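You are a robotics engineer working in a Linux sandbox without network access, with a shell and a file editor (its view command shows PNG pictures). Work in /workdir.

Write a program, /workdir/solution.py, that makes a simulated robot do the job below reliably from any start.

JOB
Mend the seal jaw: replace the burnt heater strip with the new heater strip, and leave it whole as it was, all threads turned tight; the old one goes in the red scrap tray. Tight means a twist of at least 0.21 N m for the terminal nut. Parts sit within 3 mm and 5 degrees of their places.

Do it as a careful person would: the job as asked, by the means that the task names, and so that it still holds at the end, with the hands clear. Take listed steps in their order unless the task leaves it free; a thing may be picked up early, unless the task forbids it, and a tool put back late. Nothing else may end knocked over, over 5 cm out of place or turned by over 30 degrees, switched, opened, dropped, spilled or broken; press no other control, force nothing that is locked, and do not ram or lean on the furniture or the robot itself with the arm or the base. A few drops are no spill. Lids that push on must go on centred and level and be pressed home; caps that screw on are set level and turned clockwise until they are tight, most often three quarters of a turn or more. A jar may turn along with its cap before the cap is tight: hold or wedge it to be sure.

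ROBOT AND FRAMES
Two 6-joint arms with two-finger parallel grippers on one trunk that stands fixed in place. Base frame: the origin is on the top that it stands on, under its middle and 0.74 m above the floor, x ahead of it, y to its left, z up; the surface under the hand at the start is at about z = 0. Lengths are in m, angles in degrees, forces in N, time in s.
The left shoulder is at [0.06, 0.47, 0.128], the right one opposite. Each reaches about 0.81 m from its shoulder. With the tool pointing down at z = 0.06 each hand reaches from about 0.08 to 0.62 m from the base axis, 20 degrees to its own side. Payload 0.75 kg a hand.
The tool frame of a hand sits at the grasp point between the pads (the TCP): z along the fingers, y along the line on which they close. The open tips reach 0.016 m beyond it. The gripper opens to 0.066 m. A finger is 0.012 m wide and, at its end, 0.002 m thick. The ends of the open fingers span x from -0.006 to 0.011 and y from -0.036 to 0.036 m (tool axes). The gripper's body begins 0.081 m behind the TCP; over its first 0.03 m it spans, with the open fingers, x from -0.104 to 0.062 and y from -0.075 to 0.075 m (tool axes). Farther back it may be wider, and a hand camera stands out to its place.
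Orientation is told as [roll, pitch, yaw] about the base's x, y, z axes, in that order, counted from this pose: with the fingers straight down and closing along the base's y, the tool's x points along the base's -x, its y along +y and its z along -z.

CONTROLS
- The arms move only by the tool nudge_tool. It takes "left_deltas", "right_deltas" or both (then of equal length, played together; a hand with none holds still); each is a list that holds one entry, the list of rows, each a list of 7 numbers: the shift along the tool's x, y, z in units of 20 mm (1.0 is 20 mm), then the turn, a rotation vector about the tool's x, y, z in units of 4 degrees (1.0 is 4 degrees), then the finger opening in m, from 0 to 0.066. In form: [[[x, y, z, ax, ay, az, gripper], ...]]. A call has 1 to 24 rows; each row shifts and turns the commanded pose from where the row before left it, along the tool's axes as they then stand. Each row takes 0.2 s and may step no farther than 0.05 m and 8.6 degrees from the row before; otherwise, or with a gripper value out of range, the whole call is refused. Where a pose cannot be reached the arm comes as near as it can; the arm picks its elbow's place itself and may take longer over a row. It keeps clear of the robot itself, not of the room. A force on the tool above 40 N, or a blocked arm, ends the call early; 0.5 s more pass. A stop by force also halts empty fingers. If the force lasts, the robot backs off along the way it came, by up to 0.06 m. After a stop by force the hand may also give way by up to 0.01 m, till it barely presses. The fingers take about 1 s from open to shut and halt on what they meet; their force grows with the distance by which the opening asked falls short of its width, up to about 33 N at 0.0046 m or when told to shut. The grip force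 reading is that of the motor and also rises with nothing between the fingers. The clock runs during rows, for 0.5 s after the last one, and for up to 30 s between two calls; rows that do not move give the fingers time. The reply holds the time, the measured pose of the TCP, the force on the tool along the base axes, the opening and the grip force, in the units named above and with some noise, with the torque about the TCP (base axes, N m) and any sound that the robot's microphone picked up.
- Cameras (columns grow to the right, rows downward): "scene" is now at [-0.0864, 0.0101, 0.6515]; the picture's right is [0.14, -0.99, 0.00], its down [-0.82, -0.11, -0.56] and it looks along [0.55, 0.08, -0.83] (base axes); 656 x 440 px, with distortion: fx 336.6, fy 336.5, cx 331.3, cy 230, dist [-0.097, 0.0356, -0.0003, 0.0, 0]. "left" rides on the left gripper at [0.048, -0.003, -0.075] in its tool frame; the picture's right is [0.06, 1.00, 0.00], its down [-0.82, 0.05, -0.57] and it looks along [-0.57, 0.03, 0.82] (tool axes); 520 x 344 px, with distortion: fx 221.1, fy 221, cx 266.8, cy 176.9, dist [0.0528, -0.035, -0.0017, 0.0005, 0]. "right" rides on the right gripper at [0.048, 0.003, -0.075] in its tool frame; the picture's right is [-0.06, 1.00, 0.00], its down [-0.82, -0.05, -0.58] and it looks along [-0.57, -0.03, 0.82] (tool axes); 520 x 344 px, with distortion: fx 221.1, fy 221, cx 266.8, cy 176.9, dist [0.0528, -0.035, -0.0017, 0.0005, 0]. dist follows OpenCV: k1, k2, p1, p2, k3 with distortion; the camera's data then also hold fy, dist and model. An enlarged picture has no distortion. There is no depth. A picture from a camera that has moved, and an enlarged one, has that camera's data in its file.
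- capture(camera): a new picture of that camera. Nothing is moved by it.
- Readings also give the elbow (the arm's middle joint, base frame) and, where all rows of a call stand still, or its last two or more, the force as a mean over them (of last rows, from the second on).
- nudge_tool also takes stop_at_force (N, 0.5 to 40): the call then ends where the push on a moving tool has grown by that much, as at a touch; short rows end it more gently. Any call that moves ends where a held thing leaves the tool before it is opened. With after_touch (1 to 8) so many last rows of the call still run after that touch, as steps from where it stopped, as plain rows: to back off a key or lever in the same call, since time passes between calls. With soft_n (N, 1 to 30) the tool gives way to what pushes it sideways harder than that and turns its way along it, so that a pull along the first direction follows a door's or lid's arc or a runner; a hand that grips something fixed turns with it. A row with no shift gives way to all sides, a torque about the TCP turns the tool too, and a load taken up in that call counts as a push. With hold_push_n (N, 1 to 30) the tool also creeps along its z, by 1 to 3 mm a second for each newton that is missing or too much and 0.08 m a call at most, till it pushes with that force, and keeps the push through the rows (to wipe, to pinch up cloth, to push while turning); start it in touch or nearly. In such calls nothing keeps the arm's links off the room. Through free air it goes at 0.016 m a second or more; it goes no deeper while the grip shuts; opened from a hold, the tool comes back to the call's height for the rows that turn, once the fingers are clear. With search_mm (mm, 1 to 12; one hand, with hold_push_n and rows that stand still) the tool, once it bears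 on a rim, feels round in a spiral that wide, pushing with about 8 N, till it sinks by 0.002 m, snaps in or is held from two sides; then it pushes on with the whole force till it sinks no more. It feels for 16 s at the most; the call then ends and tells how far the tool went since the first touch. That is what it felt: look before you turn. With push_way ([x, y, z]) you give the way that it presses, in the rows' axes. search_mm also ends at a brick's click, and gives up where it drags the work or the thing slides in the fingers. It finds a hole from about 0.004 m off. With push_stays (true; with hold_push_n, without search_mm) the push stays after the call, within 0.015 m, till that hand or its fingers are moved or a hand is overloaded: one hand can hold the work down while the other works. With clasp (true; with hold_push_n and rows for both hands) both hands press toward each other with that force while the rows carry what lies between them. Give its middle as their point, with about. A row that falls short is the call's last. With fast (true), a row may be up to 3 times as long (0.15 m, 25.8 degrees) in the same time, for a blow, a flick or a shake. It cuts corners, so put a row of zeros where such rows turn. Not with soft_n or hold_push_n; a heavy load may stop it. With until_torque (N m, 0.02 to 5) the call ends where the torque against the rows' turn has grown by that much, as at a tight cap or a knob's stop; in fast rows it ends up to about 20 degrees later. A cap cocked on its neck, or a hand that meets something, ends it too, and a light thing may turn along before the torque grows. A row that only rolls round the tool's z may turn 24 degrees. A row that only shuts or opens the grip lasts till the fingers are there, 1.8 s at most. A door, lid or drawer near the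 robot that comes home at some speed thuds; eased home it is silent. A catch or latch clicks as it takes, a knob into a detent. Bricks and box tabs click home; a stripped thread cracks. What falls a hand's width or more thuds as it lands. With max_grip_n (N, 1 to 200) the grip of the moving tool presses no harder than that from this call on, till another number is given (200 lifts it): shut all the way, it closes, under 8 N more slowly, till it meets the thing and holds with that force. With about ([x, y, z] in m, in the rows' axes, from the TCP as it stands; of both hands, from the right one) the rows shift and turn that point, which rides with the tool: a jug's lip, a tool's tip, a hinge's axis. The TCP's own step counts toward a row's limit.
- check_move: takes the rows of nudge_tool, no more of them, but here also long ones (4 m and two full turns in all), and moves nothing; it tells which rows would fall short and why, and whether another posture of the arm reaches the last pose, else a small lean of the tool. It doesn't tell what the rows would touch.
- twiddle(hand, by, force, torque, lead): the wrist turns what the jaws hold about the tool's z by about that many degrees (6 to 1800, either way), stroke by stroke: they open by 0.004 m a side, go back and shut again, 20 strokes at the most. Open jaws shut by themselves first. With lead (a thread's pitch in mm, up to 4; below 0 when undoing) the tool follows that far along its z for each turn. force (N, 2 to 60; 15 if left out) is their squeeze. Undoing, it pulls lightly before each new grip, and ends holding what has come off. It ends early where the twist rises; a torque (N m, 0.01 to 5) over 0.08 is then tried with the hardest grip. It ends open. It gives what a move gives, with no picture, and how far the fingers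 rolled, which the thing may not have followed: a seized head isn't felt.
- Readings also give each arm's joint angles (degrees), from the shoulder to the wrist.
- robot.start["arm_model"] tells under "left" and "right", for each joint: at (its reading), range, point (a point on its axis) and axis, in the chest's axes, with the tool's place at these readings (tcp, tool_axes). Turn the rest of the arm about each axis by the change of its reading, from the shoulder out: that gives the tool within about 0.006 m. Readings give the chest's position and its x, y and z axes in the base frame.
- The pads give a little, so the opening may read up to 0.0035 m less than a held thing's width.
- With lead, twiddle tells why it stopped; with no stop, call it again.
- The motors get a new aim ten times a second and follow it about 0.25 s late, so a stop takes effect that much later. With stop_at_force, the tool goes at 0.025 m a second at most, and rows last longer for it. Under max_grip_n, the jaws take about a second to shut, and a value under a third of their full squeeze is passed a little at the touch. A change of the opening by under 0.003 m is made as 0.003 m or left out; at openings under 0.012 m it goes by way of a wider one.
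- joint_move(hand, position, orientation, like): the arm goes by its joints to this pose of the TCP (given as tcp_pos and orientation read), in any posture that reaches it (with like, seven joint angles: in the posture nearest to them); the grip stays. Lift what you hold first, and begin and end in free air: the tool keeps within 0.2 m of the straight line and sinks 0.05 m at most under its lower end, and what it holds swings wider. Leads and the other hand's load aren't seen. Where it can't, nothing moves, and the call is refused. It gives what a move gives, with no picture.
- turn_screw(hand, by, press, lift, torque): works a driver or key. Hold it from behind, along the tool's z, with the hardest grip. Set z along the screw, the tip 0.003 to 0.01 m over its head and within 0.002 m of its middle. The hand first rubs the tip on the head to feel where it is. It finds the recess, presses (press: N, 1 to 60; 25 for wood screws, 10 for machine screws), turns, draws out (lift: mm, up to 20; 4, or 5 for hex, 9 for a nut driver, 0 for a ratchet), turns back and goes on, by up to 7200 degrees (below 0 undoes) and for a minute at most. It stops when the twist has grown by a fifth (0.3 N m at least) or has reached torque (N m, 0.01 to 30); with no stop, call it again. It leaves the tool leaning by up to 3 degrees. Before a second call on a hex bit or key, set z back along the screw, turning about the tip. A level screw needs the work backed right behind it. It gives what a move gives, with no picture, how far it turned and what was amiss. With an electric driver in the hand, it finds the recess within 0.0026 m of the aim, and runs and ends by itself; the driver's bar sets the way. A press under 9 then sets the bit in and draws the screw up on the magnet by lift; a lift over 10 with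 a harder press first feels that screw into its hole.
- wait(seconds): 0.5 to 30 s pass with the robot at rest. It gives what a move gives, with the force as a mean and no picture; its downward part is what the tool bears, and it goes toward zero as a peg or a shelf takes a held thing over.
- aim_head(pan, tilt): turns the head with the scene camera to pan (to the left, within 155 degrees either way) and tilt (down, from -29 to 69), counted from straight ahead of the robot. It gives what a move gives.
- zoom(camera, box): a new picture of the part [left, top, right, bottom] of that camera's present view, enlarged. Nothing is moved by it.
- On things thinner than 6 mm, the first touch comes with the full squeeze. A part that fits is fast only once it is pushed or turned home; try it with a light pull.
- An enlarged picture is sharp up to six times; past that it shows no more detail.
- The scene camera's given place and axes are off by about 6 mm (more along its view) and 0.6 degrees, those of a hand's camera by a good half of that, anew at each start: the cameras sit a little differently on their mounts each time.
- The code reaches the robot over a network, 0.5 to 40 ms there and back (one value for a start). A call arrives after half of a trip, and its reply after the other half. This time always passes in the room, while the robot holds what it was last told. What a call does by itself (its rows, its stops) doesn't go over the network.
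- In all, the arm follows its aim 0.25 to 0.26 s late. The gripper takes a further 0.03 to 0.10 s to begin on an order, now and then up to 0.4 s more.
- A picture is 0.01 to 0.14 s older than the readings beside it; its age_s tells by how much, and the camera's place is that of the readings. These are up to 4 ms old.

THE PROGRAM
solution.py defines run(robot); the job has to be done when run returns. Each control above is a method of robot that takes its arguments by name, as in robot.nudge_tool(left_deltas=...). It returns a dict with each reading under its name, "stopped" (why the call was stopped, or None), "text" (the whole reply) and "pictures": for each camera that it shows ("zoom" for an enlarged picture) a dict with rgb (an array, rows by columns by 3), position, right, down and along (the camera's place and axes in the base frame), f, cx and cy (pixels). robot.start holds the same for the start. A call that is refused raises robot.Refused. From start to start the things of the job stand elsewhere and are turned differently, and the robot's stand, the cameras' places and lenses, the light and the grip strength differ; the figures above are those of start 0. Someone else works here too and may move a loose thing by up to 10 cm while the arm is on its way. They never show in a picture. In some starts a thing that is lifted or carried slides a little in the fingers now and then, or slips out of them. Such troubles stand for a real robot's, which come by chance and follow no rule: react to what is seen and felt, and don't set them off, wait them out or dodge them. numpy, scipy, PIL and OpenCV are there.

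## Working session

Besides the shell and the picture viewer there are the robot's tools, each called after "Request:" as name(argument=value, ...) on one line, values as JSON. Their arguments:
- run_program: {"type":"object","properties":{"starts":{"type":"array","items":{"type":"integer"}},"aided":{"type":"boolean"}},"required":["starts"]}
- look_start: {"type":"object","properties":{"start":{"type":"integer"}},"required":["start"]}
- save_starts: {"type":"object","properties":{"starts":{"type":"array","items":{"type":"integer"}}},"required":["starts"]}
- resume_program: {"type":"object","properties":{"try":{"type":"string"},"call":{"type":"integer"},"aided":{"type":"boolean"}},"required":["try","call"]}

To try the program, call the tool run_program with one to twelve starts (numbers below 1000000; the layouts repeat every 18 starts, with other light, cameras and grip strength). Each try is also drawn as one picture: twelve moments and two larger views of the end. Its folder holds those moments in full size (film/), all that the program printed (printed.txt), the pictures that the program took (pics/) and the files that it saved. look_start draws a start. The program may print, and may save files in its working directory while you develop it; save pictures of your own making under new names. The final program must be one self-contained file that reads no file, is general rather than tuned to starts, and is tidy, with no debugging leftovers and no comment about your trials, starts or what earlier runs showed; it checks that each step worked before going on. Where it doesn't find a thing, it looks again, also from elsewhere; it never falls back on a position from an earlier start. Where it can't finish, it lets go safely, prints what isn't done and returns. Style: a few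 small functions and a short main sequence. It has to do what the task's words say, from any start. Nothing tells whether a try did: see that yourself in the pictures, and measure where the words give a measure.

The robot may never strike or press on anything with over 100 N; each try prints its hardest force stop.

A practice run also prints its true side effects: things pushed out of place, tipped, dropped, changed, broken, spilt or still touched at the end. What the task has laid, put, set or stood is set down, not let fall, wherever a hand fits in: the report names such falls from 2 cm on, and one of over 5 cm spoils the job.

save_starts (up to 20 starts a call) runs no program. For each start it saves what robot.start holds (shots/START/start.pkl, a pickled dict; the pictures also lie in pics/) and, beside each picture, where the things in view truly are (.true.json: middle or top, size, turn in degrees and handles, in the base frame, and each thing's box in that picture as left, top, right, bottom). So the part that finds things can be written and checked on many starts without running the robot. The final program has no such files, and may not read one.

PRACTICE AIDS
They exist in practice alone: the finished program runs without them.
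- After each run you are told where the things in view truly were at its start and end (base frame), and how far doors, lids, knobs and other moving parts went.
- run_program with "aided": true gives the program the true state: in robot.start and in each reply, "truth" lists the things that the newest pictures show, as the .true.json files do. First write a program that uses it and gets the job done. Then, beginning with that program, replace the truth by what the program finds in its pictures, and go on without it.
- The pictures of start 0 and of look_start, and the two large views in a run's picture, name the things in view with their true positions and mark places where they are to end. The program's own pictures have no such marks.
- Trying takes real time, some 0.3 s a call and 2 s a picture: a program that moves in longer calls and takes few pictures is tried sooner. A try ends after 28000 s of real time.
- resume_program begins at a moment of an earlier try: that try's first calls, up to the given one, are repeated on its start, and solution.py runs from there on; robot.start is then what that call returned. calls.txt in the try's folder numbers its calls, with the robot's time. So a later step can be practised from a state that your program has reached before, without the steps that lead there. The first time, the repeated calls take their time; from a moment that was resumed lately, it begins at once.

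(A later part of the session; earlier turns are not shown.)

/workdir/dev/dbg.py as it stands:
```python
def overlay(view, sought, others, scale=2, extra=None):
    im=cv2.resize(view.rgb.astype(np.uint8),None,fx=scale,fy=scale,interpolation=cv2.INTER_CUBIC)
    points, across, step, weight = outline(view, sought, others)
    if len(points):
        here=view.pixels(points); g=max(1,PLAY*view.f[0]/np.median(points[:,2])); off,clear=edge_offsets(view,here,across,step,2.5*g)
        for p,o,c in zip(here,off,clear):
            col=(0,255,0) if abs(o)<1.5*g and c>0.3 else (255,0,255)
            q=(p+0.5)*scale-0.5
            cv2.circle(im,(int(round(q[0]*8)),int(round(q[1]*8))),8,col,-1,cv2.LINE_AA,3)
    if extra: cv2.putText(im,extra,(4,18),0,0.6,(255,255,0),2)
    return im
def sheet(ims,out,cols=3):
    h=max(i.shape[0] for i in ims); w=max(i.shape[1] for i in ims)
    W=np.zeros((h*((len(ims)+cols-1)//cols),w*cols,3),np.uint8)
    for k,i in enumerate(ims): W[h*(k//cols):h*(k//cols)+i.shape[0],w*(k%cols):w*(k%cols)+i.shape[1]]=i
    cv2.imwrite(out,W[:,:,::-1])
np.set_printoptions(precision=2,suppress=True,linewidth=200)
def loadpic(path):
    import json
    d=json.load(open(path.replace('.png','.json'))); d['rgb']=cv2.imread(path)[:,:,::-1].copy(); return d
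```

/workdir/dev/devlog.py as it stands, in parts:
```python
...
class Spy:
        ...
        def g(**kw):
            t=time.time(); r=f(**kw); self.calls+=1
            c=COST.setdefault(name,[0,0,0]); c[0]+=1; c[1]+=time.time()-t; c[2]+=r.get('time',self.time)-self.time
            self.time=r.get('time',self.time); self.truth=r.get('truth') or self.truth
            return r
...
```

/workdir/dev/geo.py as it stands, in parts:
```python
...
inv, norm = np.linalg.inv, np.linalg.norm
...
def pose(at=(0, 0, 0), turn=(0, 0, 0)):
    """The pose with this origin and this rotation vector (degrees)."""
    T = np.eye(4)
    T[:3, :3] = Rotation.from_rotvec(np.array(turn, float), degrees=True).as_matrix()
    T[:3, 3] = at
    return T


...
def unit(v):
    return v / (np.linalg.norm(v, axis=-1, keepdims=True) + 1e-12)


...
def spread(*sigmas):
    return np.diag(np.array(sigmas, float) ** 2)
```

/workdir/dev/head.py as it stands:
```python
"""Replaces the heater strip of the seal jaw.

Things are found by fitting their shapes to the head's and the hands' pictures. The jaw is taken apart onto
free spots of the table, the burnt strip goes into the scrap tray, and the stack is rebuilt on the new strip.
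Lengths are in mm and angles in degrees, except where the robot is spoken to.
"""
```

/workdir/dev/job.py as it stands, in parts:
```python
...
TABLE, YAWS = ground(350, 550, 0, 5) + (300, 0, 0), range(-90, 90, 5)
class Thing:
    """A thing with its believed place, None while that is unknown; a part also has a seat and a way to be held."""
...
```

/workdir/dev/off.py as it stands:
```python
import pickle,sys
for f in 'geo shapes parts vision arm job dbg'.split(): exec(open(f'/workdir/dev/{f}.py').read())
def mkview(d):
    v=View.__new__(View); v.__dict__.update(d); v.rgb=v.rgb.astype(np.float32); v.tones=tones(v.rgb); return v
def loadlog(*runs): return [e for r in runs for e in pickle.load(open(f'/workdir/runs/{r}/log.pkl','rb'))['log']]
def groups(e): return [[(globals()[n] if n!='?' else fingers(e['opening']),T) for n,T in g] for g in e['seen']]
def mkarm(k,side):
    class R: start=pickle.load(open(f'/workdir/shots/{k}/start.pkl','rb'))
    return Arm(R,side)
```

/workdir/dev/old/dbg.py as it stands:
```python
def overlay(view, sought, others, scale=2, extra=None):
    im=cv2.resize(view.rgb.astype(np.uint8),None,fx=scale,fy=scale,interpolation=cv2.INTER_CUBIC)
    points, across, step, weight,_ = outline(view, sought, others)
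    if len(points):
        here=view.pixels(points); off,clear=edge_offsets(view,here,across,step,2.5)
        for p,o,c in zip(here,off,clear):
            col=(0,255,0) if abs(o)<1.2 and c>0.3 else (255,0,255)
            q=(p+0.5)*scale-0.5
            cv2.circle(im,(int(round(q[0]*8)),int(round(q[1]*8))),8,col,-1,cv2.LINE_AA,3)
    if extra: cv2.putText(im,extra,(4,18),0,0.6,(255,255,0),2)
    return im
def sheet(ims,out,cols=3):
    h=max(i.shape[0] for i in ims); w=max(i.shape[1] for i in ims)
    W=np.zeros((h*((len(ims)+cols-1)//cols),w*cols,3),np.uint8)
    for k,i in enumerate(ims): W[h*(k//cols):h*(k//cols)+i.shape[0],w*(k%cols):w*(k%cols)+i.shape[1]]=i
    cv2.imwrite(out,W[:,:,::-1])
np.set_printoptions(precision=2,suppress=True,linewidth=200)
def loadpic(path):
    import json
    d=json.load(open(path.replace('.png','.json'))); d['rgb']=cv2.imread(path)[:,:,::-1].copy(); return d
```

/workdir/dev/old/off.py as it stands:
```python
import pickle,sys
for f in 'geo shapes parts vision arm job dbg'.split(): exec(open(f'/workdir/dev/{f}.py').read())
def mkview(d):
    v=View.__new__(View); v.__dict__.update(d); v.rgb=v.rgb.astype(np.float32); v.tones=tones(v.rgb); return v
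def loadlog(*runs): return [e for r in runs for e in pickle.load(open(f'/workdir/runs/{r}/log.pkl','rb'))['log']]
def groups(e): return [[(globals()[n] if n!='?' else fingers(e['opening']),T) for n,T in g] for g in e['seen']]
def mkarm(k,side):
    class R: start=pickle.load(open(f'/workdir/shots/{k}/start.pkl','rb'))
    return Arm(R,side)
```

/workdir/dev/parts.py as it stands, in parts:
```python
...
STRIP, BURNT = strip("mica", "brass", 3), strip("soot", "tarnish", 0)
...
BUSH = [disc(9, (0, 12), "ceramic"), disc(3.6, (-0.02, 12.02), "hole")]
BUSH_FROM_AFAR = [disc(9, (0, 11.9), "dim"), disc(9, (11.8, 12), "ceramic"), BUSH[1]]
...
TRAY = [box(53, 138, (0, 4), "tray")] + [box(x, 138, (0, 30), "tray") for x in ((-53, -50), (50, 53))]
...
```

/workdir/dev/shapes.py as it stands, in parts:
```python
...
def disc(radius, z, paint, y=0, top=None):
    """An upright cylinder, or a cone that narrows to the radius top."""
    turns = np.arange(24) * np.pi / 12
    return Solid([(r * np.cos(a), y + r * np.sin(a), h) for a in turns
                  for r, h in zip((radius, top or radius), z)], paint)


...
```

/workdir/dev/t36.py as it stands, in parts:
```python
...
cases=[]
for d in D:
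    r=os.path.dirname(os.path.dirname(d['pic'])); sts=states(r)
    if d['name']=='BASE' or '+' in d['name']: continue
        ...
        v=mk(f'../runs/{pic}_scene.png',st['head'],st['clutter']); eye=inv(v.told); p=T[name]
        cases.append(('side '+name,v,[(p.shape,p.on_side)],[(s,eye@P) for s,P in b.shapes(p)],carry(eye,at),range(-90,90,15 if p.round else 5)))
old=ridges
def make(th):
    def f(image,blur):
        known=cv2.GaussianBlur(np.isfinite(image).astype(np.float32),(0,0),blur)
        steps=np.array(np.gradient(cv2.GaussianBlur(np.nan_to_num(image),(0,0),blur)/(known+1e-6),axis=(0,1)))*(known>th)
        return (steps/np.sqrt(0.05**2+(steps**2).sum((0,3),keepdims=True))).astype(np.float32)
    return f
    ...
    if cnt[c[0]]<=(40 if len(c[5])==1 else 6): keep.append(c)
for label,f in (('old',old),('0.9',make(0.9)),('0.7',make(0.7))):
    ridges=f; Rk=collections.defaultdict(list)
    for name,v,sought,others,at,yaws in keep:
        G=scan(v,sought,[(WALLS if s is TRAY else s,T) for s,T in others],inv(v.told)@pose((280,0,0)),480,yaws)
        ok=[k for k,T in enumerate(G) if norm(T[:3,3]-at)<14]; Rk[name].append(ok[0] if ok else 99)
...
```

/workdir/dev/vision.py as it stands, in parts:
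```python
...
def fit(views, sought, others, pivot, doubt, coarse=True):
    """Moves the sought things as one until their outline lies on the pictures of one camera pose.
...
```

View /workdir/pics/m.png

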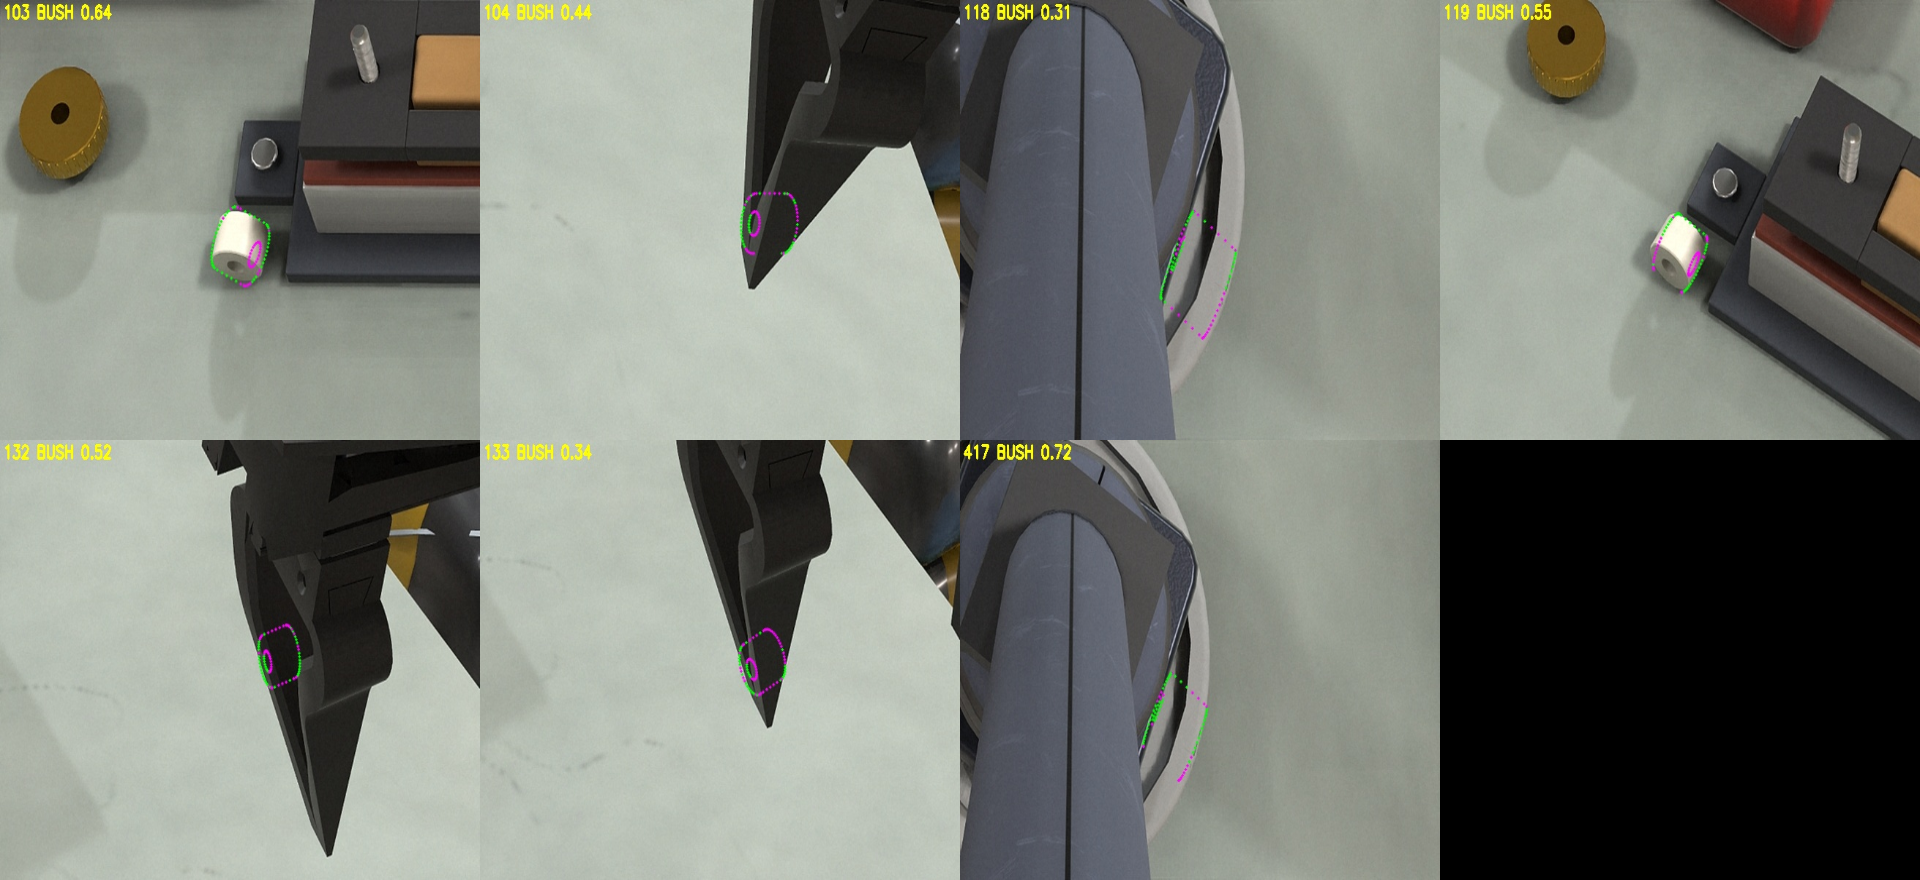

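```bash
cd /workdir/dev; cat > t37.py <<'E'
exec(open('off.py').read())
import time
TIPPED=[disc(9,(0.1,11.9),"ceramic"),disc(8.9,(0,12),"dim"),BUSH[1]]
def tryit(e,shape,name,turns,yd):
    v=[mkview(d) for d in e['views']]; g=groups(e); guess=e['pivot']; t=Thing('x',shape); out=[]
    ray = np.r_[unit(inv(guess)[:3, 3]), 0, 0, 0]; doubt=spread(5, 5, 0.3, 0.5, 0.5, yd) + 9 * np.outer(ray, ray); t0=time.time()
    for a in turns:
        P=pose() if a is None else pose(turn=(0,0,a))@t.on_side
        out.append(fit(v,[(shape,guess@P)],g[1],guess,doubt)[1])
    print(e['call'],name.ljust(8),np.array(out),round(time.time()-t0,1))
L=loadlog('044_start113')
for e in L:
    if e['call'] in (103,119,137,104,118,132):
        tryit(e,BUSH_FROM_AFAR,'afar',[None],2.5)
        for shape,name in ((BUSH,'plain'),(TIPPED,'tipped')): tryit(e,shape,name,range(0,180,30),12)
for e in loadlog('035_start111'):
    if e['call'] in (759,780): tryit(e,STRIP,'strip',[None,0,180],2.5); tryit(e,STRIP,'strip',[None,0,180],8)
for e in loadlog('042_start111'):
    if e['call']==760: tryit(e,STRIP,'upright',[None,0,180],2.5)
E
python3 t37.py
python3 - <<'E'
s=open('t36.py').read()
s=s.replace("for d in D:\n","for d in []:\n").replace("[(p.shape,p.on_side)]","[(BUSH_FROM_AFAR if p.round else p.shape,pose())]").replace("range(-90,90,15 if p.round else 5)","(0,) if p.round else YAWS").replace("(('old',old),('0.9',make(0.9)),('0.7',make(0.7)))","(('now',old),)").replace("[(WALLS if s is TRAY else s,T) for s,T in others]","others")
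open('t38.py','w').write(s)
E
python3 t38.py
```

```text
103 afar     [0.55] 0.3
103 plain    [0.65 0.56 0.45 0.91 0.9  0.36] 1.3
103 tipped   [0.49 0.46 0.46 0.87 0.83 0.6 ] 1.7
104 afar     [0.29] 0.2
104 plain    [0.39 0.33 0.21 0.15 0.5  0.36] 1.7
104 tipped   [0.25 0.22 0.29 0.24 0.46 0.31] 1.5
118 afar     [0.31] 0.4
118 plain    [0.29 0.66 0.23 0.21 0.41 0.41] 2.0
118 tipped   [0.26 0.68 0.25 0.17 0.3  0.5 ] 1.5
119 afar     [0.41] 0.2
119 plain    [0.61 0.5  0.93 0.92 0.93 0.63] 1.3
119 tipped   [0.66 0.55 0.86 0.87 0.57 0.49] 1.4
132 afar     [0.22] 0.2
132 plain    [0.52 0.27 0.44 0.17 0.1  0.36] 1.3
132 tipped   [0.5  0.23 0.19 0.34 0.18 0.  ] 1.6
137 afar     [0.43] 0.3
137 plain    [0.62 0.5  0.39 0.9  0.89 0.5 ] 2.0
137 tipped   [0.61 0.49 0.42 0.82 0.79 0.56] 1.8
759 strip    [0.62 0.71 0.43] 0.7
759 strip    [0.61 0.71 0.43] 0.8
780 strip    [0.61 0.7  0.44] 0.7
780 strip    [0.61 0.7  0.43] 0.8
760 upright  [0.99 0.62 0.55] 0.7
now
   side left bush 0 0 0 0
   side new strip 0
```

```bash
cd /workdir; ls dev; wc -l dev/{head,geo,shapes,parts,vision,arm,job,main}.py; cat build.sh; cat final.py
```

```text
arm.py
b1.py
b2.py
b3.py
b4.py
b5.py
b6.py
b7.py
b8.py
b9.py
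ba.py
ba1.pkl
ba2.pkl
cheat.py
dbg.py
devlog.py
e10.py
e11.py
e12.py
e20.py
e21.py
e22.py
e23.py
e24.py
e25.py
e26.py
e27.py
e3.py
e4.py
e5.py
e6.py
e7.py
e8.py
e9.py
geo.py
head.py
inject.py
items1.pkl
items2.pkl
job.py
main.py
obs4.pkl
off.py
old
parts.py
parts_rib.py
s1.py
s2.py
s3.py
s4.py
s5.py
s6.py
s7.py
s8.py
s9.py
scanset.pkl
shapes.py
st.py
t20.py
t21.py
t22.py
t23.py
t24.py
t25.py
t26.py
t27.py
t28.py
t29.py
t30.py
t31.py
t32.py
t33.py
t34.py
t35.py
t36.py
t37.py
t38.py
vision.py
    6 dev/head.py
   59 dev/geo.py
   47 dev/shapes.py
   26 dev/parts.py
  220 dev/vision.py
  214 dev/arm.py
  771 dev/job.py
   11 dev/main.py
 1354 total
#!/bin/bash
# usage: build.sh main.py  -> dev build with logging
cd /workdir/dev; cat geo.py shapes.py parts.py vision.py arm.py job.py dbg.py devlog.py "$@" > ../solution.py
import re,ast
parts=[open(f'/workdir/dev/{f}.py').read().strip('\n') for f in 'geo shapes parts vision arm job main'.split()]
s=open('/workdir/dev/head.py').read()+parts[0]+'\n\n\n'+parts[1]+'\n\n\n'+'\n\n\n'.join(parts[2:])+'\n'
out=[l for l in s.split('\n') if not re.match(r'\s*((note|DEBUG\w*|checkpoint)\(|t0 = arm\.tool|robot = SPY)',l)]
s='\n'.join(out)
s=s.replace('        miss = arm.move(raised(part.place @ grip, -depth)','        arm.move(raised(part.place @ grip, -depth)')
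s=re.sub(r'\n{4,}','\n\n\n',s)
ast.parse(s); open('/workdir/solution.py','w').write(s); print(len(out),'lines; longest',max(map(len,out)))
```

```bash
cd /workdir; cat dev/head.py dev/geo.py dev/shapes.py dev/parts.py
```

```text
"""Replaces the heater strip of the seal jaw.

Things are found by fitting their shapes to the head's and the hands' pictures. The jaw is taken apart onto
free spots of the table, the burnt strip goes into the scrap tray, and the stack is rebuilt on the new strip.
Lengths are in mm and angles in degrees, except where the robot is spoken to.
"""
from contextlib import suppress
from itertools import product

import cv2
import numpy as np
from scipy.spatial import ConvexHull
from scipy.spatial.transform import Rotation

inv, norm = np.linalg.inv, np.linalg.norm

# ---------------------------------------------------------------- poses (4 x 4, in mm)


def pose(at=(0, 0, 0), turn=(0, 0, 0)):
    """The pose with this origin and this rotation vector (degrees)."""
    T = np.eye(4)
    T[:3, :3] = Rotation.from_rotvec(np.array(turn, float), degrees=True).as_matrix()
    T[:3, 3] = at
    return T


def turn_of(T):
    return Rotation.from_matrix(T[:3, :3]).as_rotvec(degrees=True)


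def yaw_of(T):
    return np.degrees(np.arctan2(-T[0, 1], T[1, 1]))


def carry(T, points):
    return np.asarray(points) @ T[:3, :3].T + T[:3, 3]


def unit(v):
    return v / (np.linalg.norm(v, axis=-1, keepdims=True) + 1e-12)


def gap(A, B):
    """Shift and turn, in base axes, that take pose A to pose B."""
    return np.r_[B[:3, 3] - A[:3, 3], turn_of(B @ inv(A))]


def shifted(T, by):
    """Pose T shifted in base axes and, with six numbers, turned about its own origin."""
    return pose(T[:3, 3] + by[:3], by[3:] if len(by) > 3 else (0, 0, 0)) @ pose(-T[:3, 3]) @ T


def raised(T, by):
    return pose((0, 0, by)) @ T


def flat(T):
    return pose(T[:3, 3], (0, 0, yaw_of(T)))


def spread(*sigmas):
    return np.diag(np.array(sigmas, float) ** 2)


# ---------------------------------------------------------------- shapes of the things

PAINTS = dict(table=(140, 150, 138), plate=(62, 66, 76), body=(135, 135, 135), rubber=(145, 62, 50),
              frame=(52, 51, 53), shade=(16, 16, 16), cloth=(185, 140, 85),
              brass=(160, 122, 28), hole=(50, 36, 10), ceramic=(205, 200, 185), dim=(118, 114, 104), steel=(165, 165, 170),
              mica=(235, 222, 190), soot=(58, 54, 50), tarnish=(66, 50, 26),
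              tray=(170, 45, 45), finger=(30, 30, 30), unknown=(1, 1, 1))
PAINT = {name: k for k, name in enumerate(PAINTS)}


class Solid:
    """A convex piece of one colour: its bounding planes and points along its edges."""

    def __init__(self, corners, paint):
        corners = np.array(corners, float)
        self.paint = PAINT[paint]
        planes = ConvexHull(corners).equations
        self.planes = planes[np.unique(planes.round(4) + 0.0, axis=0, return_index=True)[1]]
        on = (abs(corners @ self.planes[:, :3].T + self.planes[:, 3]) < 1e-3).astype(int)
        points, ways = [], []
        for a, b in zip(*np.nonzero(np.triu(on @ on.T >= 2, 1))):
            n = int(np.ceil(norm(corners[b] - corners[a]) / 2))
            points += [corners[a] + (corners[b] - corners[a]) * (k + 0.5) / n for k in range(n)]
            ways += [(corners[b] - corners[a]) / n] * n
        self.points, self.ways = np.array(points), np.array(ways)


def box(x, y, z, paint):
    """A box; x and y are half sizes or (from, to)."""
    x, y = [(-v, v) if np.isscalar(v) else v for v in (x, y)]
    return Solid([(a, b, c) for a in x for b in y for c in z], paint)


def disc(radius, z, paint, y=0, top=None):
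    """An upright cylinder, or a cone that narrows to the radius top."""
    turns = np.arange(24) * np.pi / 12
    return Solid([(r * np.cos(a), y + r * np.sin(a), h) for a in turns
                  for r, h in zip((radius, top or radius), z)], paint)


def edge_points(shape):
    return np.vstack([solid.points for solid in shape])


def points_of(things):
    """The edge points of things given as (shape, pose)."""
    return np.vstack([carry(T, edge_points(shape)) for shape, T in things])
def fingers(opening, paint="unknown"):
    tip = [(x, y, 16) for x in (-1, 9) for y in (0, 1.4)] + [(x, y, -30) for x in (-17.7, 18.5) for y in (4.7, 21)]
    root = [(x, y, z) for x, z in ((-20, -22), (22, -22), (-30, -60), (26, -60)) for y in (4, 60)]
    if paint == "unknown":
        tip = [(x + np.sign(x - 4), y + (1 if y in (1.4, 21) else -0.7), z + 1) for x, y, z in tip]
    return [Solid([(x, side * (opening / 2 + y), z) for x, y, z in corners], colour)
            for side in (-1, 1) for corners, colour in ((tip, paint), (root, "unknown"))]


def strip(middle, ends, underside):
    return [box(7, 86, (underside, 3.7), middle)] + [solid for y in (-100, 100) for solid in (
        box(11, (y - 14, y + 14), (0, 10), ends), disc(3.6, (9, 10.02), "hole", y))]


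BASE = [box(35, 135, (0, 5.7), "plate"), box(11.9, 157, (0, 6), "plate"),
        box(23, 125, (5.7, 31.6), "body"), box(22, 124, (31.6, 36), "rubber")]
BASE += [solid for y in (-1, 1) for solid in (disc(4.7, (6, 9), "steel", 147 * y), disc(3, (36, 72.6), "steel", 100 * y))]
STRIP, BURNT = strip("mica", "brass", 3), strip("soot", "tarnish", 0)
COVER = [box(17.93, 83.7, (0, 9.8), "cloth"), box(9.9, 83.6, (9.8, 20.7), "cloth"), box(11.2, 82, (9, 9.9), "unknown")]
FRAME = [box(x, 85, (0, 8), "frame") for x in ((-22, -11), (11, 22))]
FRAME += [solid for y in (-1, 1) for solid in (box(22, (85 * y, 122 * y), (0, 8), "frame"), disc(3.8, (7, 8.02), "shade", 100 * y))]
BUSH = [disc(9, (0, 12), "ceramic"), disc(3.6, (-0.02, 12.02), "hole")]
BUSH_FROM_AFAR = [disc(9, (0, 11.9), "dim"), disc(9, (11.8, 12), "ceramic"), BUSH[1]]
NUT = [disc(8.7, (0, 5), "brass"), disc(15, (5, 15), "brass"), disc(3.3, (14, 15.02), "hole")]
TRAY = [box(53, 138, (0, 4), "tray")] + [box(x, 138, (0, 30), "tray") for x in ((-53, -50), (50, 53))]
TRAY += [box(53, y, (0, 30), "tray") for y in ((-138, -135), (135, 138))]
```

```bash
cd /workdir; cat dev/vision.py
```

```text
# ---------------------------------------------------------------- fitting shapes to pictures

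def tones(rgb):
    """Brightness and two hues, on a logarithmic scale so that steps do not depend on the light."""
    mix = np.array([[0.35, 0.55, 0.1], [1.3, -1.3, 0], [0.5, 0.5, -1]], np.float32)
    return np.log(np.asarray(rgb, np.float32) + 14) @ mix.T


GAMMA, BLOOM, PLAY, SEEN, CLEAR = 2.2, 0.1, 0.45, 0.58, 0.74
TONES = tones(list(PAINTS.values()))


class View:
    """A picture with its lens."""

    def __init__(self, picture):
        self.rgb = np.asarray(picture["rgb"], np.float32)
        self.f = np.array([picture["f"], picture.get("fy", picture["f"])])
        self.centre = np.array([picture["cx"], picture["cy"]])
        self.dist = np.array(picture.get("dist", np.zeros(5)), float)
        self.told = pose(np.array(picture["position"]) * 1000)
        axes = np.array([picture["right"], picture["down"], picture["along"]]).T
        self.told[:3, :3] = Rotation.from_matrix(axes).as_matrix()
        self.tones = tones(self.rgb)

    def pixels(self, points):
        """Where points given in the camera's axes appear."""
        x, y = (points[..., :2] / np.maximum(points[..., 2:], 1)).T
        k1, k2, p1, p2, k3 = self.dist
        r = np.minimum(x * x + y * y, 2.0)
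        scale = 1 + r * (k1 + r * (k2 + r * k3))
        bent = [x * scale + 2 * p1 * x * y + p2 * (r + 2 * x * x),
                y * scale + 2 * p2 * x * y + p1 * (r + 2 * y * y)]
        return np.array(bent).T * self.f + self.centre

    def rays(self, pixels):
        lens = np.array([[self.f[0], 0, self.centre[0]], [0, self.f[1], self.centre[1]], [0, 0, 1]])
        flat = cv2.undistortPoints(np.array(pixels, float).reshape(-1, 1, 2), lens, self.dist)[:, 0]
        return np.c_[flat, np.ones(len(flat))]

    def shows(self, points, margin=4):
        at = self.pixels(points)
        inside = (at > margin).all(-1) & (at < np.array(self.rgb.shape[1::-1]) - 1 - margin).all(-1)
        return inside & (points[..., 2] > 20) & (norm(points[..., :2], axis=-1) < 1.1 * points[..., 2])


def sample(image, at):
    at = np.ascontiguousarray(at, np.float32)
    return cv2.remap(image, at, None, cv2.INTER_LINEAR, borderMode=cv2.BORDER_REPLICATE)


def cast(rays, things):
    """Depth and paint of what each ray from the camera meets first; things are (shape, pose)."""
    depth, paint = np.full(len(rays), 1e4), np.full(len(rays), PAINT["table"])
    for shape, T in things:
        back = inv(T)
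        local = (rays @ back[:3, :3].T).astype(np.float32)
        for solid in shape:
            normals = solid.planes[:, :3].astype(np.float32)
            rate = normals @ local.T + np.float32(1e-9)
            t = -(normals @ back[:3, 3] + solid.planes[:, 3]).astype(np.float32)[:, None] / rate
            enter, leave = np.where(rate < 0, t, -1e9).max(0), np.where(rate > 0, t, 1e9).min(0)
            hit = (enter < leave) & (enter > 0) & (enter < depth)
            depth[hit], paint[hit] = enter[hit], solid.paint
    return depth, paint


def outline(view, sought, others):
    """The visible colour edges of the sought things: points, directions across them, steps of tone, weights.

    A fourth number of each step tells how far any other step will do, as with shiny or shaded things.
    """
    points = points_of(sought)
    ways = np.vstack([s.ways @ T[:3, :3].T for shape, T in sought for s in shape])
    keep = view.shows(points)
    points, ways = points[keep], ways[keep]
    along = view.pixels(points + ways / 2) - view.pixels(points - ways / 2)
    aside = unit(np.cross(points, ways)) * points[:, 2:] / view.f[0]
    across = unit(along[:, ::-1] * [1, -1])
    across *= np.sign(((view.pixels(points + aside) - view.pixels(points)) * across).sum(1))[:, None]
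    rays = np.vstack([points + aside * k for k in (0.15, -0.15, 2, -2)])
    depth, paint = (v.reshape(4, -1) for v in cast(unit(rays), sought + others))
    keep = (paint[0] != paint[1]) & (paint[0] == paint[2]) & (paint[1] == paint[3])
    keep &= (abs(depth[:2].min(0) - norm(points, axis=1)) < 1.5) & (paint != PAINT["unknown"]).all(0)
    step = TONES[paint[0]] - TONES[paint[1]]
    shiny, pale = ((paint[:2] == PAINT[name]).any(0) & (paint[:2] != PAINT["hole"]).all(0) for name in ("brass", "ceramic"))
    step[shiny, 0] *= 0.4
    keep &= norm(step, axis=1) > 0.3
    weight = np.minimum(norm(along, axis=1), 6) / 4
    return points[keep], across[keep], np.c_[step, 0.6 * (shiny | pale)][keep], weight[keep]


def slopes(view, points, pivot):
    """How the points move in the picture with a shift (mm) and a turn (degrees) of the pivot."""
    local, here = carry(inv(pivot), points), view.pixels(points)
    moves = [pivot @ pose(d[:3], d[3:]) for d in np.eye(6) * 0.01]
    return here, np.stack([view.pixels(carry(M, local)) - here for M in moves], -1) / 0.01


def agreement(seen, step):
    """0 to 1: how well the steps of tone in a picture agree with the expected ones."""
    rise = np.maximum((seen * unit(step[..., :3])).sum(-1), step[..., 3] * (norm(seen, axis=-1) - 0.05))
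    return np.tanh(np.maximum(rise, 0) / (0.45 * np.minimum(norm(step[..., :3], axis=-1), 1)))


def search(view, sought, others, pivot, doubt):
    """Coarse search for the motion of the pivot that lays the outline on the picture."""
    rng = np.random.default_rng(0)
    points, across, step, weight = outline(view, sought, others)
    if len(points) < 12:
        return np.zeros(6)
    pick = rng.choice(len(points), 200, p=weight / weight.sum())
    here, slope = slopes(view, points[pick], pivot)
    root = np.linalg.cholesky(doubt)
    slope, tries = slope @ root, rng.normal(size=(3000, 6))
    reach = np.sqrt((slope ** 2).sum((1, 2)).mean())
    for k in range(7):
        blur = max(reach * 0.25 * 0.62 ** k, 1.2)
        at = here + (tries @ slope.reshape(-1, 6).T).reshape(len(tries), -1, 2)
        image, aside = cv2.GaussianBlur(view.tones, (0, 0), blur * 0.6), across[pick] * blur * 1.2
        score = agreement(sample(image, at + aside) - sample(image, at - aside), step[pick]).mean(1)
        score -= 0.004 * (tries ** 2).sum(1)
        best = tries[np.argsort(-score)[:60]]
        noise = rng.multivariate_normal(np.zeros(6), np.cov(best.T) * 0.5, 1200)
        tries = np.vstack([best, best[rng.integers(0, 60, 1200) * rng.integers(0, 2, 1200)] + noise])
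    return root @ best[0]


def edge_offsets(view, here, across, step, reach):
    """How far across each outline point the picture's own edge lies, and how clear it is."""
    t = np.arange(-reach - 1, reach + 1.01, 0.5)
    along = across[:, ::-1] * [1, -1]
    at = here[:, None] + across[:, None] * t[:, None]
    rgb = sum(sample(view.rgb, at + along[:, None] * k) for k in (-1.5, -0.5, 0.5, 1.5)) / 4
    t = t[2:-2]
    clear = agreement(tones(rgb[:, 4:]) - tones(rgb[:, :-4]), step[:, None])
    light = (rgb / 255) ** GAMMA
    slope = norm(light[:, 4:] - light[:, :-4], axis=-1)
    peak = np.zeros_like(clear, bool)
    peak[:, 1:-1] = (slope[:, 1:-1] >= slope[:, 2:]) & (slope[:, 1:-1] > slope[:, :-2])
    score = peak * clear * slope ** 0.3 * np.exp(-0.5 * (t / reach) ** 2)
    k, n = np.clip(score.argmax(1), 1, len(t) - 2), np.arange(len(here))
    a, b, c = slope[n, k - 1], slope[n, k], slope[n, k + 1]
    between = 0.25 * np.clip((a - c) / np.minimum(a - 2 * b + c, -1e-9), -1, 1)
    return t[k] + between - BLOOM * np.tanh(3 * step[:, 0]), (peak * clear)[n, k]


def fit(views, sought, others, pivot, doubt, coarse=True):
    """Moves the sought things as one until their outline lies on the pictures of one camera pose.

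    All poses are in the camera's axes; doubt is the covariance of the pivot's shift and turn.
    Returns that shift and turn, the share of the outline that was found, and the doubt that is left.
    """
    x = search(views[0], sought, others, pivot, doubt) if coarse else np.zeros(6)
    for reach in (6, 4, 3, 2.5):
        moved, rows = pivot @ pose(x[:3], x[3:]), [np.zeros((0, 9))]
        now = [(shape, moved @ inv(pivot) @ T) for shape, T in sought]
        for view in views:
            points, across, step, weight = outline(view, now, others)
            if len(points):
                here, slope = slopes(view, points, moved)
                grain = max(1, PLAY * view.f[0] / np.median(points[:, 2]))
                off, clear = edge_offsets(view, here, across, step, reach * grain)
                rows.append(np.c_[np.einsum("ni,nij->nj", across, slope) / grain, off / grain, clear, weight])
        rows = np.vstack(rows)
        if len(rows) < 12:
            return np.zeros(6), 0.0, doubt
        A, (off, clear, weight), dx = rows[:, :6], rows[:, 6:].T, np.zeros(6)
        for _ in range(6):
            w = 0.5 * weight * clear / (1 + ((off - A @ dx) / (reach / 3.5)) ** 2) ** 2
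            left = inv(A.T * w @ A + inv(doubt))
            dx = left @ (A.T @ (w * off) - inv(doubt) @ x)
        step = pose(x[:3], x[3:]) @ pose(dx[:3], dx[3:])
        x = np.r_[step[:3, 3], turn_of(step)]
    found, telling = (abs(off - A @ dx) < 1.5) & (clear > 0.3), A[:, :2] ** 2 + 0.005 * (A[:, :2] ** 2).mean()
    each_way = min(np.average(found, weights=weight * w) for w in telling.T)
    return x, min(np.average(found, weights=weight), 1.5 * each_way), left


def ground(half_x, half_y, z, step):
    """A level grid of points round the origin."""
    x, y = np.meshgrid(*[np.arange(-(h // step), h // step + 1) * step for h in (half_x, half_y)], indexing="ij")
    return np.dstack([x, y, x * 0 + z])


def top_view(view, points, others):
    """The picture's tones at a grid of points; not a number out of view and where the other things appear."""
    flat, image = points.reshape(-1, 3), view.tones.copy()
    for corners in [view.pixels(carry(T, solid.points)) for shape, T in others for solid in shape]:
        cv2.fillConvexPoly(image, cv2.convexHull(corners.astype(np.int32)), (np.nan,) * 3)
    image = sample(image, view.pixels(flat).reshape(*points.shape[:2], 2))
    image[~view.shows(flat).reshape(points.shape[:2])] = np.nan
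    return image


def ridges(image, blur):
    """Steps of tone down the rows and along the columns, with strong ones counting no more than clear ones."""
    known, smooth = (cv2.GaussianBlur(v.astype(np.float32), (0, 0), blur) for v in (np.isfinite(image), np.nan_to_num(image)))
    steps = np.array(np.gradient(smooth / np.maximum(known, 0.01), axis=(0, 1))) * (known > 0.9)
    return steps / np.sqrt(0.05 ** 2 + (steps ** 2).sum((0, 3), keepdims=True))


def scan(view, sought, others, middle, reach, yaws):
    """Level poses round the middle pose at which the picture looks most like the sought things, best first."""
    size = abs(points_of(sought)).max(0) * (1, 1, 0.7) + (10, 10, 0)
    wide, blur = reach + norm(size[:2]), 0.8 + norm(size[:2]) / 200
    top, found = top_view(view, carry(middle, ground(wide, wide, size[2], 2)), others), []
    for yaw in yaws:
        turned, patch = middle @ pose(turn=(0, 0, yaw)), ground(*size, 2)
        paints = cast(unit(carry(turned, patch).reshape(-1, 3)), [(shape, turned @ T) for shape, T in sought])[1]
        model = ridges(TONES[paints].reshape(patch.shape), blur)
        spin = cv2.getRotationMatrix2D((len(top) // 2,) * 2, -yaw, 1)
        image = ridges(cv2.warpAffine(top, spin, top.shape[:2], borderValue=(np.nan,) * 3), blur)
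        score = sum(cv2.matchTemplate(a, b, cv2.TM_CCORR) for a, b in zip(image, model)) / (model ** 2).sum()
        for _ in range(4 if len(yaws) > 1 else 8):
            k = np.array(np.unravel_index(score.argmax(), score.shape))
            found.append((score.max(), turned @ pose((*(2 * k + 1 - score.shape), 0))))
            cv2.circle(score, (int(k[1]), int(k[0])), 12, 0, -1)
    found = [T for _, T in sorted(found, key=lambda pair: -pair[0])]
    return [T for k, T in enumerate(found) if all(norm(T[:3, 3] - U[:3, 3]) > 20 for U in found[:k])]
```

```bash
cd /workdir; cat dev/arm.py; cat dev/main.py
```

```text
# ---------------------------------------------------------------- an arm with its camera

DOWN = pose(turn=(0, 180, 0))
JOINTS, WRIST = [0, 1, 3, 4, 5, 6], (0, 0, -200)
DOUBT = spread(0.8, 0.7, 0.7, 2, 2, 3, 0.5, 0.5, 9, 9, 3, 1.2, 1.2, 0.6)


def rolled(T, by):
    """Hand poses from T on that turn the last joint, counterclockwise as seen from above, and pause."""
    n = int(abs(by) / 23.9) + 1
    return [T @ pose(turn=(0, 0, -by * min(k / n, 1))) for k in range(n + 2)]


class Trouble(Exception):
    """A step did not work."""


class Arm:
    """Moves in spite of joint friction, and learns from sightings how far its readings are off."""

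    def __init__(self, robot, side):
        self.robot, self.side, self.sign = robot, side, 1 if side == "left" else -1
        model, chest = robot.start["arm_model"][side], np.array(robot.start["chest position"])
        self.rest, self.range = np.array(model["at"])[JOINTS], np.array(model["range"])[JOINTS]
        self.axes = unit(np.array(model["axis"])[JOINTS])
        self.points = (np.array(model["point"])[JOINTS] + chest) * 1000
        self.zero = pose((np.array(model["tcp"]) + chest) * 1000)
        self.zero[:3, :3] = Rotation.from_matrix(np.array(model["tool_axes"]).T).as_matrix()
        self.lag = np.array([[-0.12, -2.0, -0.8, 0.0, -0.1, -0.18], [0.12, -0.4, 0.0, 0.28, 0.25, 0.18]])
        self.error, self.doubt, self.offset, self.lessons = np.zeros(14), DOUBT, np.zeros(3), {}
        self.note(robot.start)
        self.sent, self.grip = self.read, 66.0
        self.load, self.held = None, None
        self.lens = View(robot.start["pictures"][side])
        self.mount = inv(self.read) @ self.lens.told

    def chain(self, q):
        """The tool's pose at these joint angles, its Jacobian, and the weight on shoulder and elbow."""
        T, axes, points = np.eye(4), [], []
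        for axis, point, angle in zip(self.axes, self.points, q - self.rest):
            axes.append(T[:3, :3] @ axis)
            points.append(carry(T, point))
            T = T @ pose(point, axis * angle) @ pose(-point)
        T = T @ self.zero
        J = np.c_[np.cross(axes, T[:3, 3] - points) * np.pi / 180, axes].T
        return T, J, J[2, 1:3] / 8

    def true(self, q):
        """The tool's true pose at these readings, and how it depends on the errors.

        The errors are six joint offsets, two sags, a shift of the arm's foot and one of its tool.
        """
        load = self.chain(q)[2]
        T, J, _ = self.chain(q + self.error[:6] + np.r_[0, self.error[6:8] * load, 0, 0, 0])
        T = pose(self.error[8:11]) @ T @ pose(self.error[11:])
        return T, np.c_[J, J[:, 1:3] * load, np.eye(6, 3), np.eye(6, 3) @ T[:3, :3]]

    def solve(self, goal, q, model):
        """The joint angles near q at which the model gives this pose; None if there are none."""
        for _ in range(25):
            T, J = model(q)[:2]
            step = np.linalg.lstsq(J[:, :6], gap(T, goal), rcond=1e-6)[0]
            q = q + step * min(1, 15 / (abs(step).max() + 1e-9))
            if abs(step).max() < 0.005:
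                return q
        return None

    def room(self, wrist):
        """The margin with which the wrist can be at these points: not stretched, folded or swung toward the mast."""
        out = wrist - self.offset - self.points[1]
        swing = out @ (0.975, 0.22 * self.sign, 0)
        return np.min([594 - norm(out, axis=-1), norm(out[..., :2], axis=-1) - 178, swing - 6], axis=0)

    @property
    def tool(self):
        return self.true(self.q)[0]

    def note(self, reply):
        self.reply, self.opening = reply, reply[self.side + "_opening"] * 1000
        turn = Rotation.from_euler("xyz", reply[self.side + "_orientation"], degrees=True)
        self.read = pose(np.array(reply[self.side + "_tcp_pos"]) * 1000, turn.as_rotvec(degrees=True)) @ DOWN
        q = np.array(reply[self.side + "_joint angles"])[JOINTS]
        exact = self.solve(self.read, q, self.chain)
        self.q = q if exact is None else exact

    def send(self, aims, **options):
        """Commands poses and finger openings, one a row; tells whether all rows ran."""
        for k in range(0, len(aims), 24):
            rows = []
            for aim in aims[k:k + 24]:
                aim, self.grip = (self.sent, aim) if np.isscalar(aim) else (aim, self.grip)
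                step, self.sent = inv(self.sent) @ aim, aim
                rows.append(np.r_[step[:3, 3] / 20, turn_of(step) / 4, self.grip / 1000].round(7).tolist())
            self.note(self.robot.nudge_tool(**{self.side + "_deltas": [rows]}, **options))
            stopped = self.reply["stopped"] or "out of reach" in self.reply["text"]
            if stopped:
                DEBUG_STOP(self)
                self.regain()
            if self.load and self.grip == 0 and self.opening < 0.7 * self.load.width:
                part, self.load = self.load, None
                part.place, part.seated = None, False
                raise Trouble(f"the {part.name} is not in the fingers")
            if stopped:
                return False
        return True

    def aim(self, q, way=0.0):
        """The pose to command so that the joints, moving that way (-1 to 1 each), come to rest at q."""
        lag = self.lag * [1, 0.3 + 0.7 * abs(self.chain(q)[2][0]), 1, 1, 1, 1]
        return self.chain(q + lag.mean(0) + way * (lag[1] - lag[0]) / 2)[0]

    def regain(self):
        """After a move that the robot ended by itself, takes up a known pose, if need be farther from the trunk."""
        for away in (0, 20, 40):
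            self.sent = shifted(self.aim(self.q), (away, 0, away))
            angles = Rotation.from_matrix((self.sent @ DOWN)[:3, :3]).as_euler("xyz", degrees=True)
            try:
                return self.note(self.robot.joint_move(hand=self.side, position=(self.sent[:3, 3] / 1000).tolist(),
                                                       orientation=angles.tolist(), like=self.reply[self.side + "_joint angles"]))
            except self.robot.Refused:
                note("regain refused", away)
                self.sent = self.read

    def line(self, start, goal, step, ease):
        """Poses along a straight line, turning the way that keeps the last joint in its range."""
        shift = goal[:3, 3] - start[:3, 3]
        yaw = np.diff([(yaw_of(T) + 60 * self.sign + 180) % 360 for T in (start, goal)])[0]
        lean = gap(pose(turn=(0, 0, yaw)) @ start, goal)[3:]
        n = int(max(norm(shift) / step, (abs(yaw) + norm(lean)) / 6.5)) + 1
        parts = list(np.arange(1, n) / n) + [1 - 0.3 / n] * ease + [1]
        self.drift(norm(shift) / 100 + abs(yaw) / 90)
        return [shifted(shifted(start, np.r_[shift, 0, 0, yaw] * k), np.r_[0, 0, 0, lean] * k) for k in parts]

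    def move(self, *goals, step=30, free=True, push=0):
        """Goes straight through true poses, each joint told to lead by its friction; returns what is missing."""
        q, aims = self.q, []
        bend = np.r_[0, -0.105 * push * self.chain(q)[2], 0, 0, 0]
        for start, goal in zip((self.tool,) + goals, goals):
            first = q
            for via in self.line(start, goal, step, goal is goals[-1]):
                before, q = q, self.solve(via, q, self.true)
                if q is None:
                    raise Trouble("a place is out of reach")
                way = np.tanh((q - before) / (norm(q - before) + 1e-9) * norm(q - first) / 0.06)
                aims.append(self.aim(q + bend, way))
        if not self.send(aims + aims[-1:] + [self.aim(q + bend)]):
            raise Trouble(f"the {self.side} arm was stopped on its way")
        if free:
            short = 0.25 * np.clip(q - self.q, -0.6, 0.6) * (abs(way) > 0.8)
            self.lag = self.lag + short * np.where([way < 0, way > 0], 1, 0.4)
        return gap(self.tool, goals[-1])

    def drift(self, amount):
        """The errors are less well known after the posture has changed."""
        self.doubt = self.doubt + spread(*[0.2] * 6, *[0] * 5, 0.3, 0.3, 0.1) * amount

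    def settle(self, goal, within=0.7):
        for _ in range(4):
            miss = gap(self.tool, goal)
            if norm(miss[:2]) < within and abs(miss[2]) < 1.5 * within and norm(miss[3:]) < within:
                break
            self.move(goal)

    def picture(self, box=None):
        reply = self.robot.zoom(camera=self.side, box=box) if box else self.robot.capture(camera=self.side)
        return View(next(iter(reply["pictures"].values())))

    def pictures(self, *points):
        """The hand camera's whole view, and enlarged ones round those of the points that it shows."""
        views, size = [self.picture()], np.array(self.lens.rgb.shape[1::-1])
        for point in carry(inv(self.tool @ self.mount), points):
            if self.lens.shows(point, 12):
                half = np.clip(45 * self.lens.f[0] / norm(point), 45, 110) * np.array([1.2, 0.8])
                middle = np.clip(self.lens.pixels(point), half, size - half)
                views.append(self.picture(np.r_[middle - half, middle + half].astype(int).tolist()))
        return views

    def calibrate(self):
        """Finds where the camera sits on the hand from where it sees the fingertips."""
        views = [self.picture(), self.picture([150, 90, 380, 242])]
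        hand = inv(self.mount)
        x, share, _ = fit(views, [(fingers(self.opening, "finger"), hand)], [], hand, spread(3, 3, 3, 0.3, 0.3, 0.3))
        note("calibrate", self.side, x, share)
        if share > 0.7:
            self.mount = inv(hand @ pose(x[:3], x[3:]))
        return share > 0.7

    def match(self, views, sought, others, pivot, doubt):
        """Fits things, given in the base frame, to pictures of the hand's camera."""
        to_camera = inv(self.tool @ self.mount)
        others = others + [(fingers(self.opening), self.tool)]
        seen = [[(shape, to_camera @ T) for shape, T in group] for group in (sought, others)]
        x, share, left = fit(views, *seen, to_camera @ pivot, doubt)
        DEBUG(self, "fit", views, seen, to_camera @ pivot, x, share, left)
        return x, share, left

    def sight(self, views, sought, others, near, loose=np.zeros((6, 6)), least=SEEN):
        """Corrects the arm's errors by a look at things whose own place has the doubt loose.

        Returns the motion that corrects their place, or None if they are not seen there.
        """
        tool, H = self.true(self.q)
        H = np.block([[np.eye(3), np.cross(near - tool[:3, 3], np.eye(3)).T * -np.pi / 180],
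                      [np.zeros((3, 3)), np.eye(3)]]) @ -H
        doubt = H @ self.doubt @ H.T + loose + spread(0.2, 0.2, 0.3, 0.3, 0.3, 0.1)
        x, share, left = self.match(views, sought, others, pose(near), doubt)
        if share < least:
            return None
        gain, own = self.doubt @ H.T @ inv(doubt), loose @ inv(doubt) @ x
        self.error = self.error + gain @ x
        self.doubt = self.doubt - gain @ (doubt - left) @ gain.T
        self.offset = carry(self.tool, WRIST) - carry(self.read, WRIST)
        return pose(near + own[:3], own[3:]) @ pose(-near)



def run(robot):
    robot = SPY.setup(robot)
    bench = Bench(robot)
    to_do = steps(bench)
    while to_do and persist(bench, *to_do[0][1:]):
        to_do.pop(0)
    persist(bench, clear_hands)
    print("Not done: " + "; ".join(step[0] for step in to_do) if to_do else "The seal jaw is mended.")
    DEBUG_END()
```

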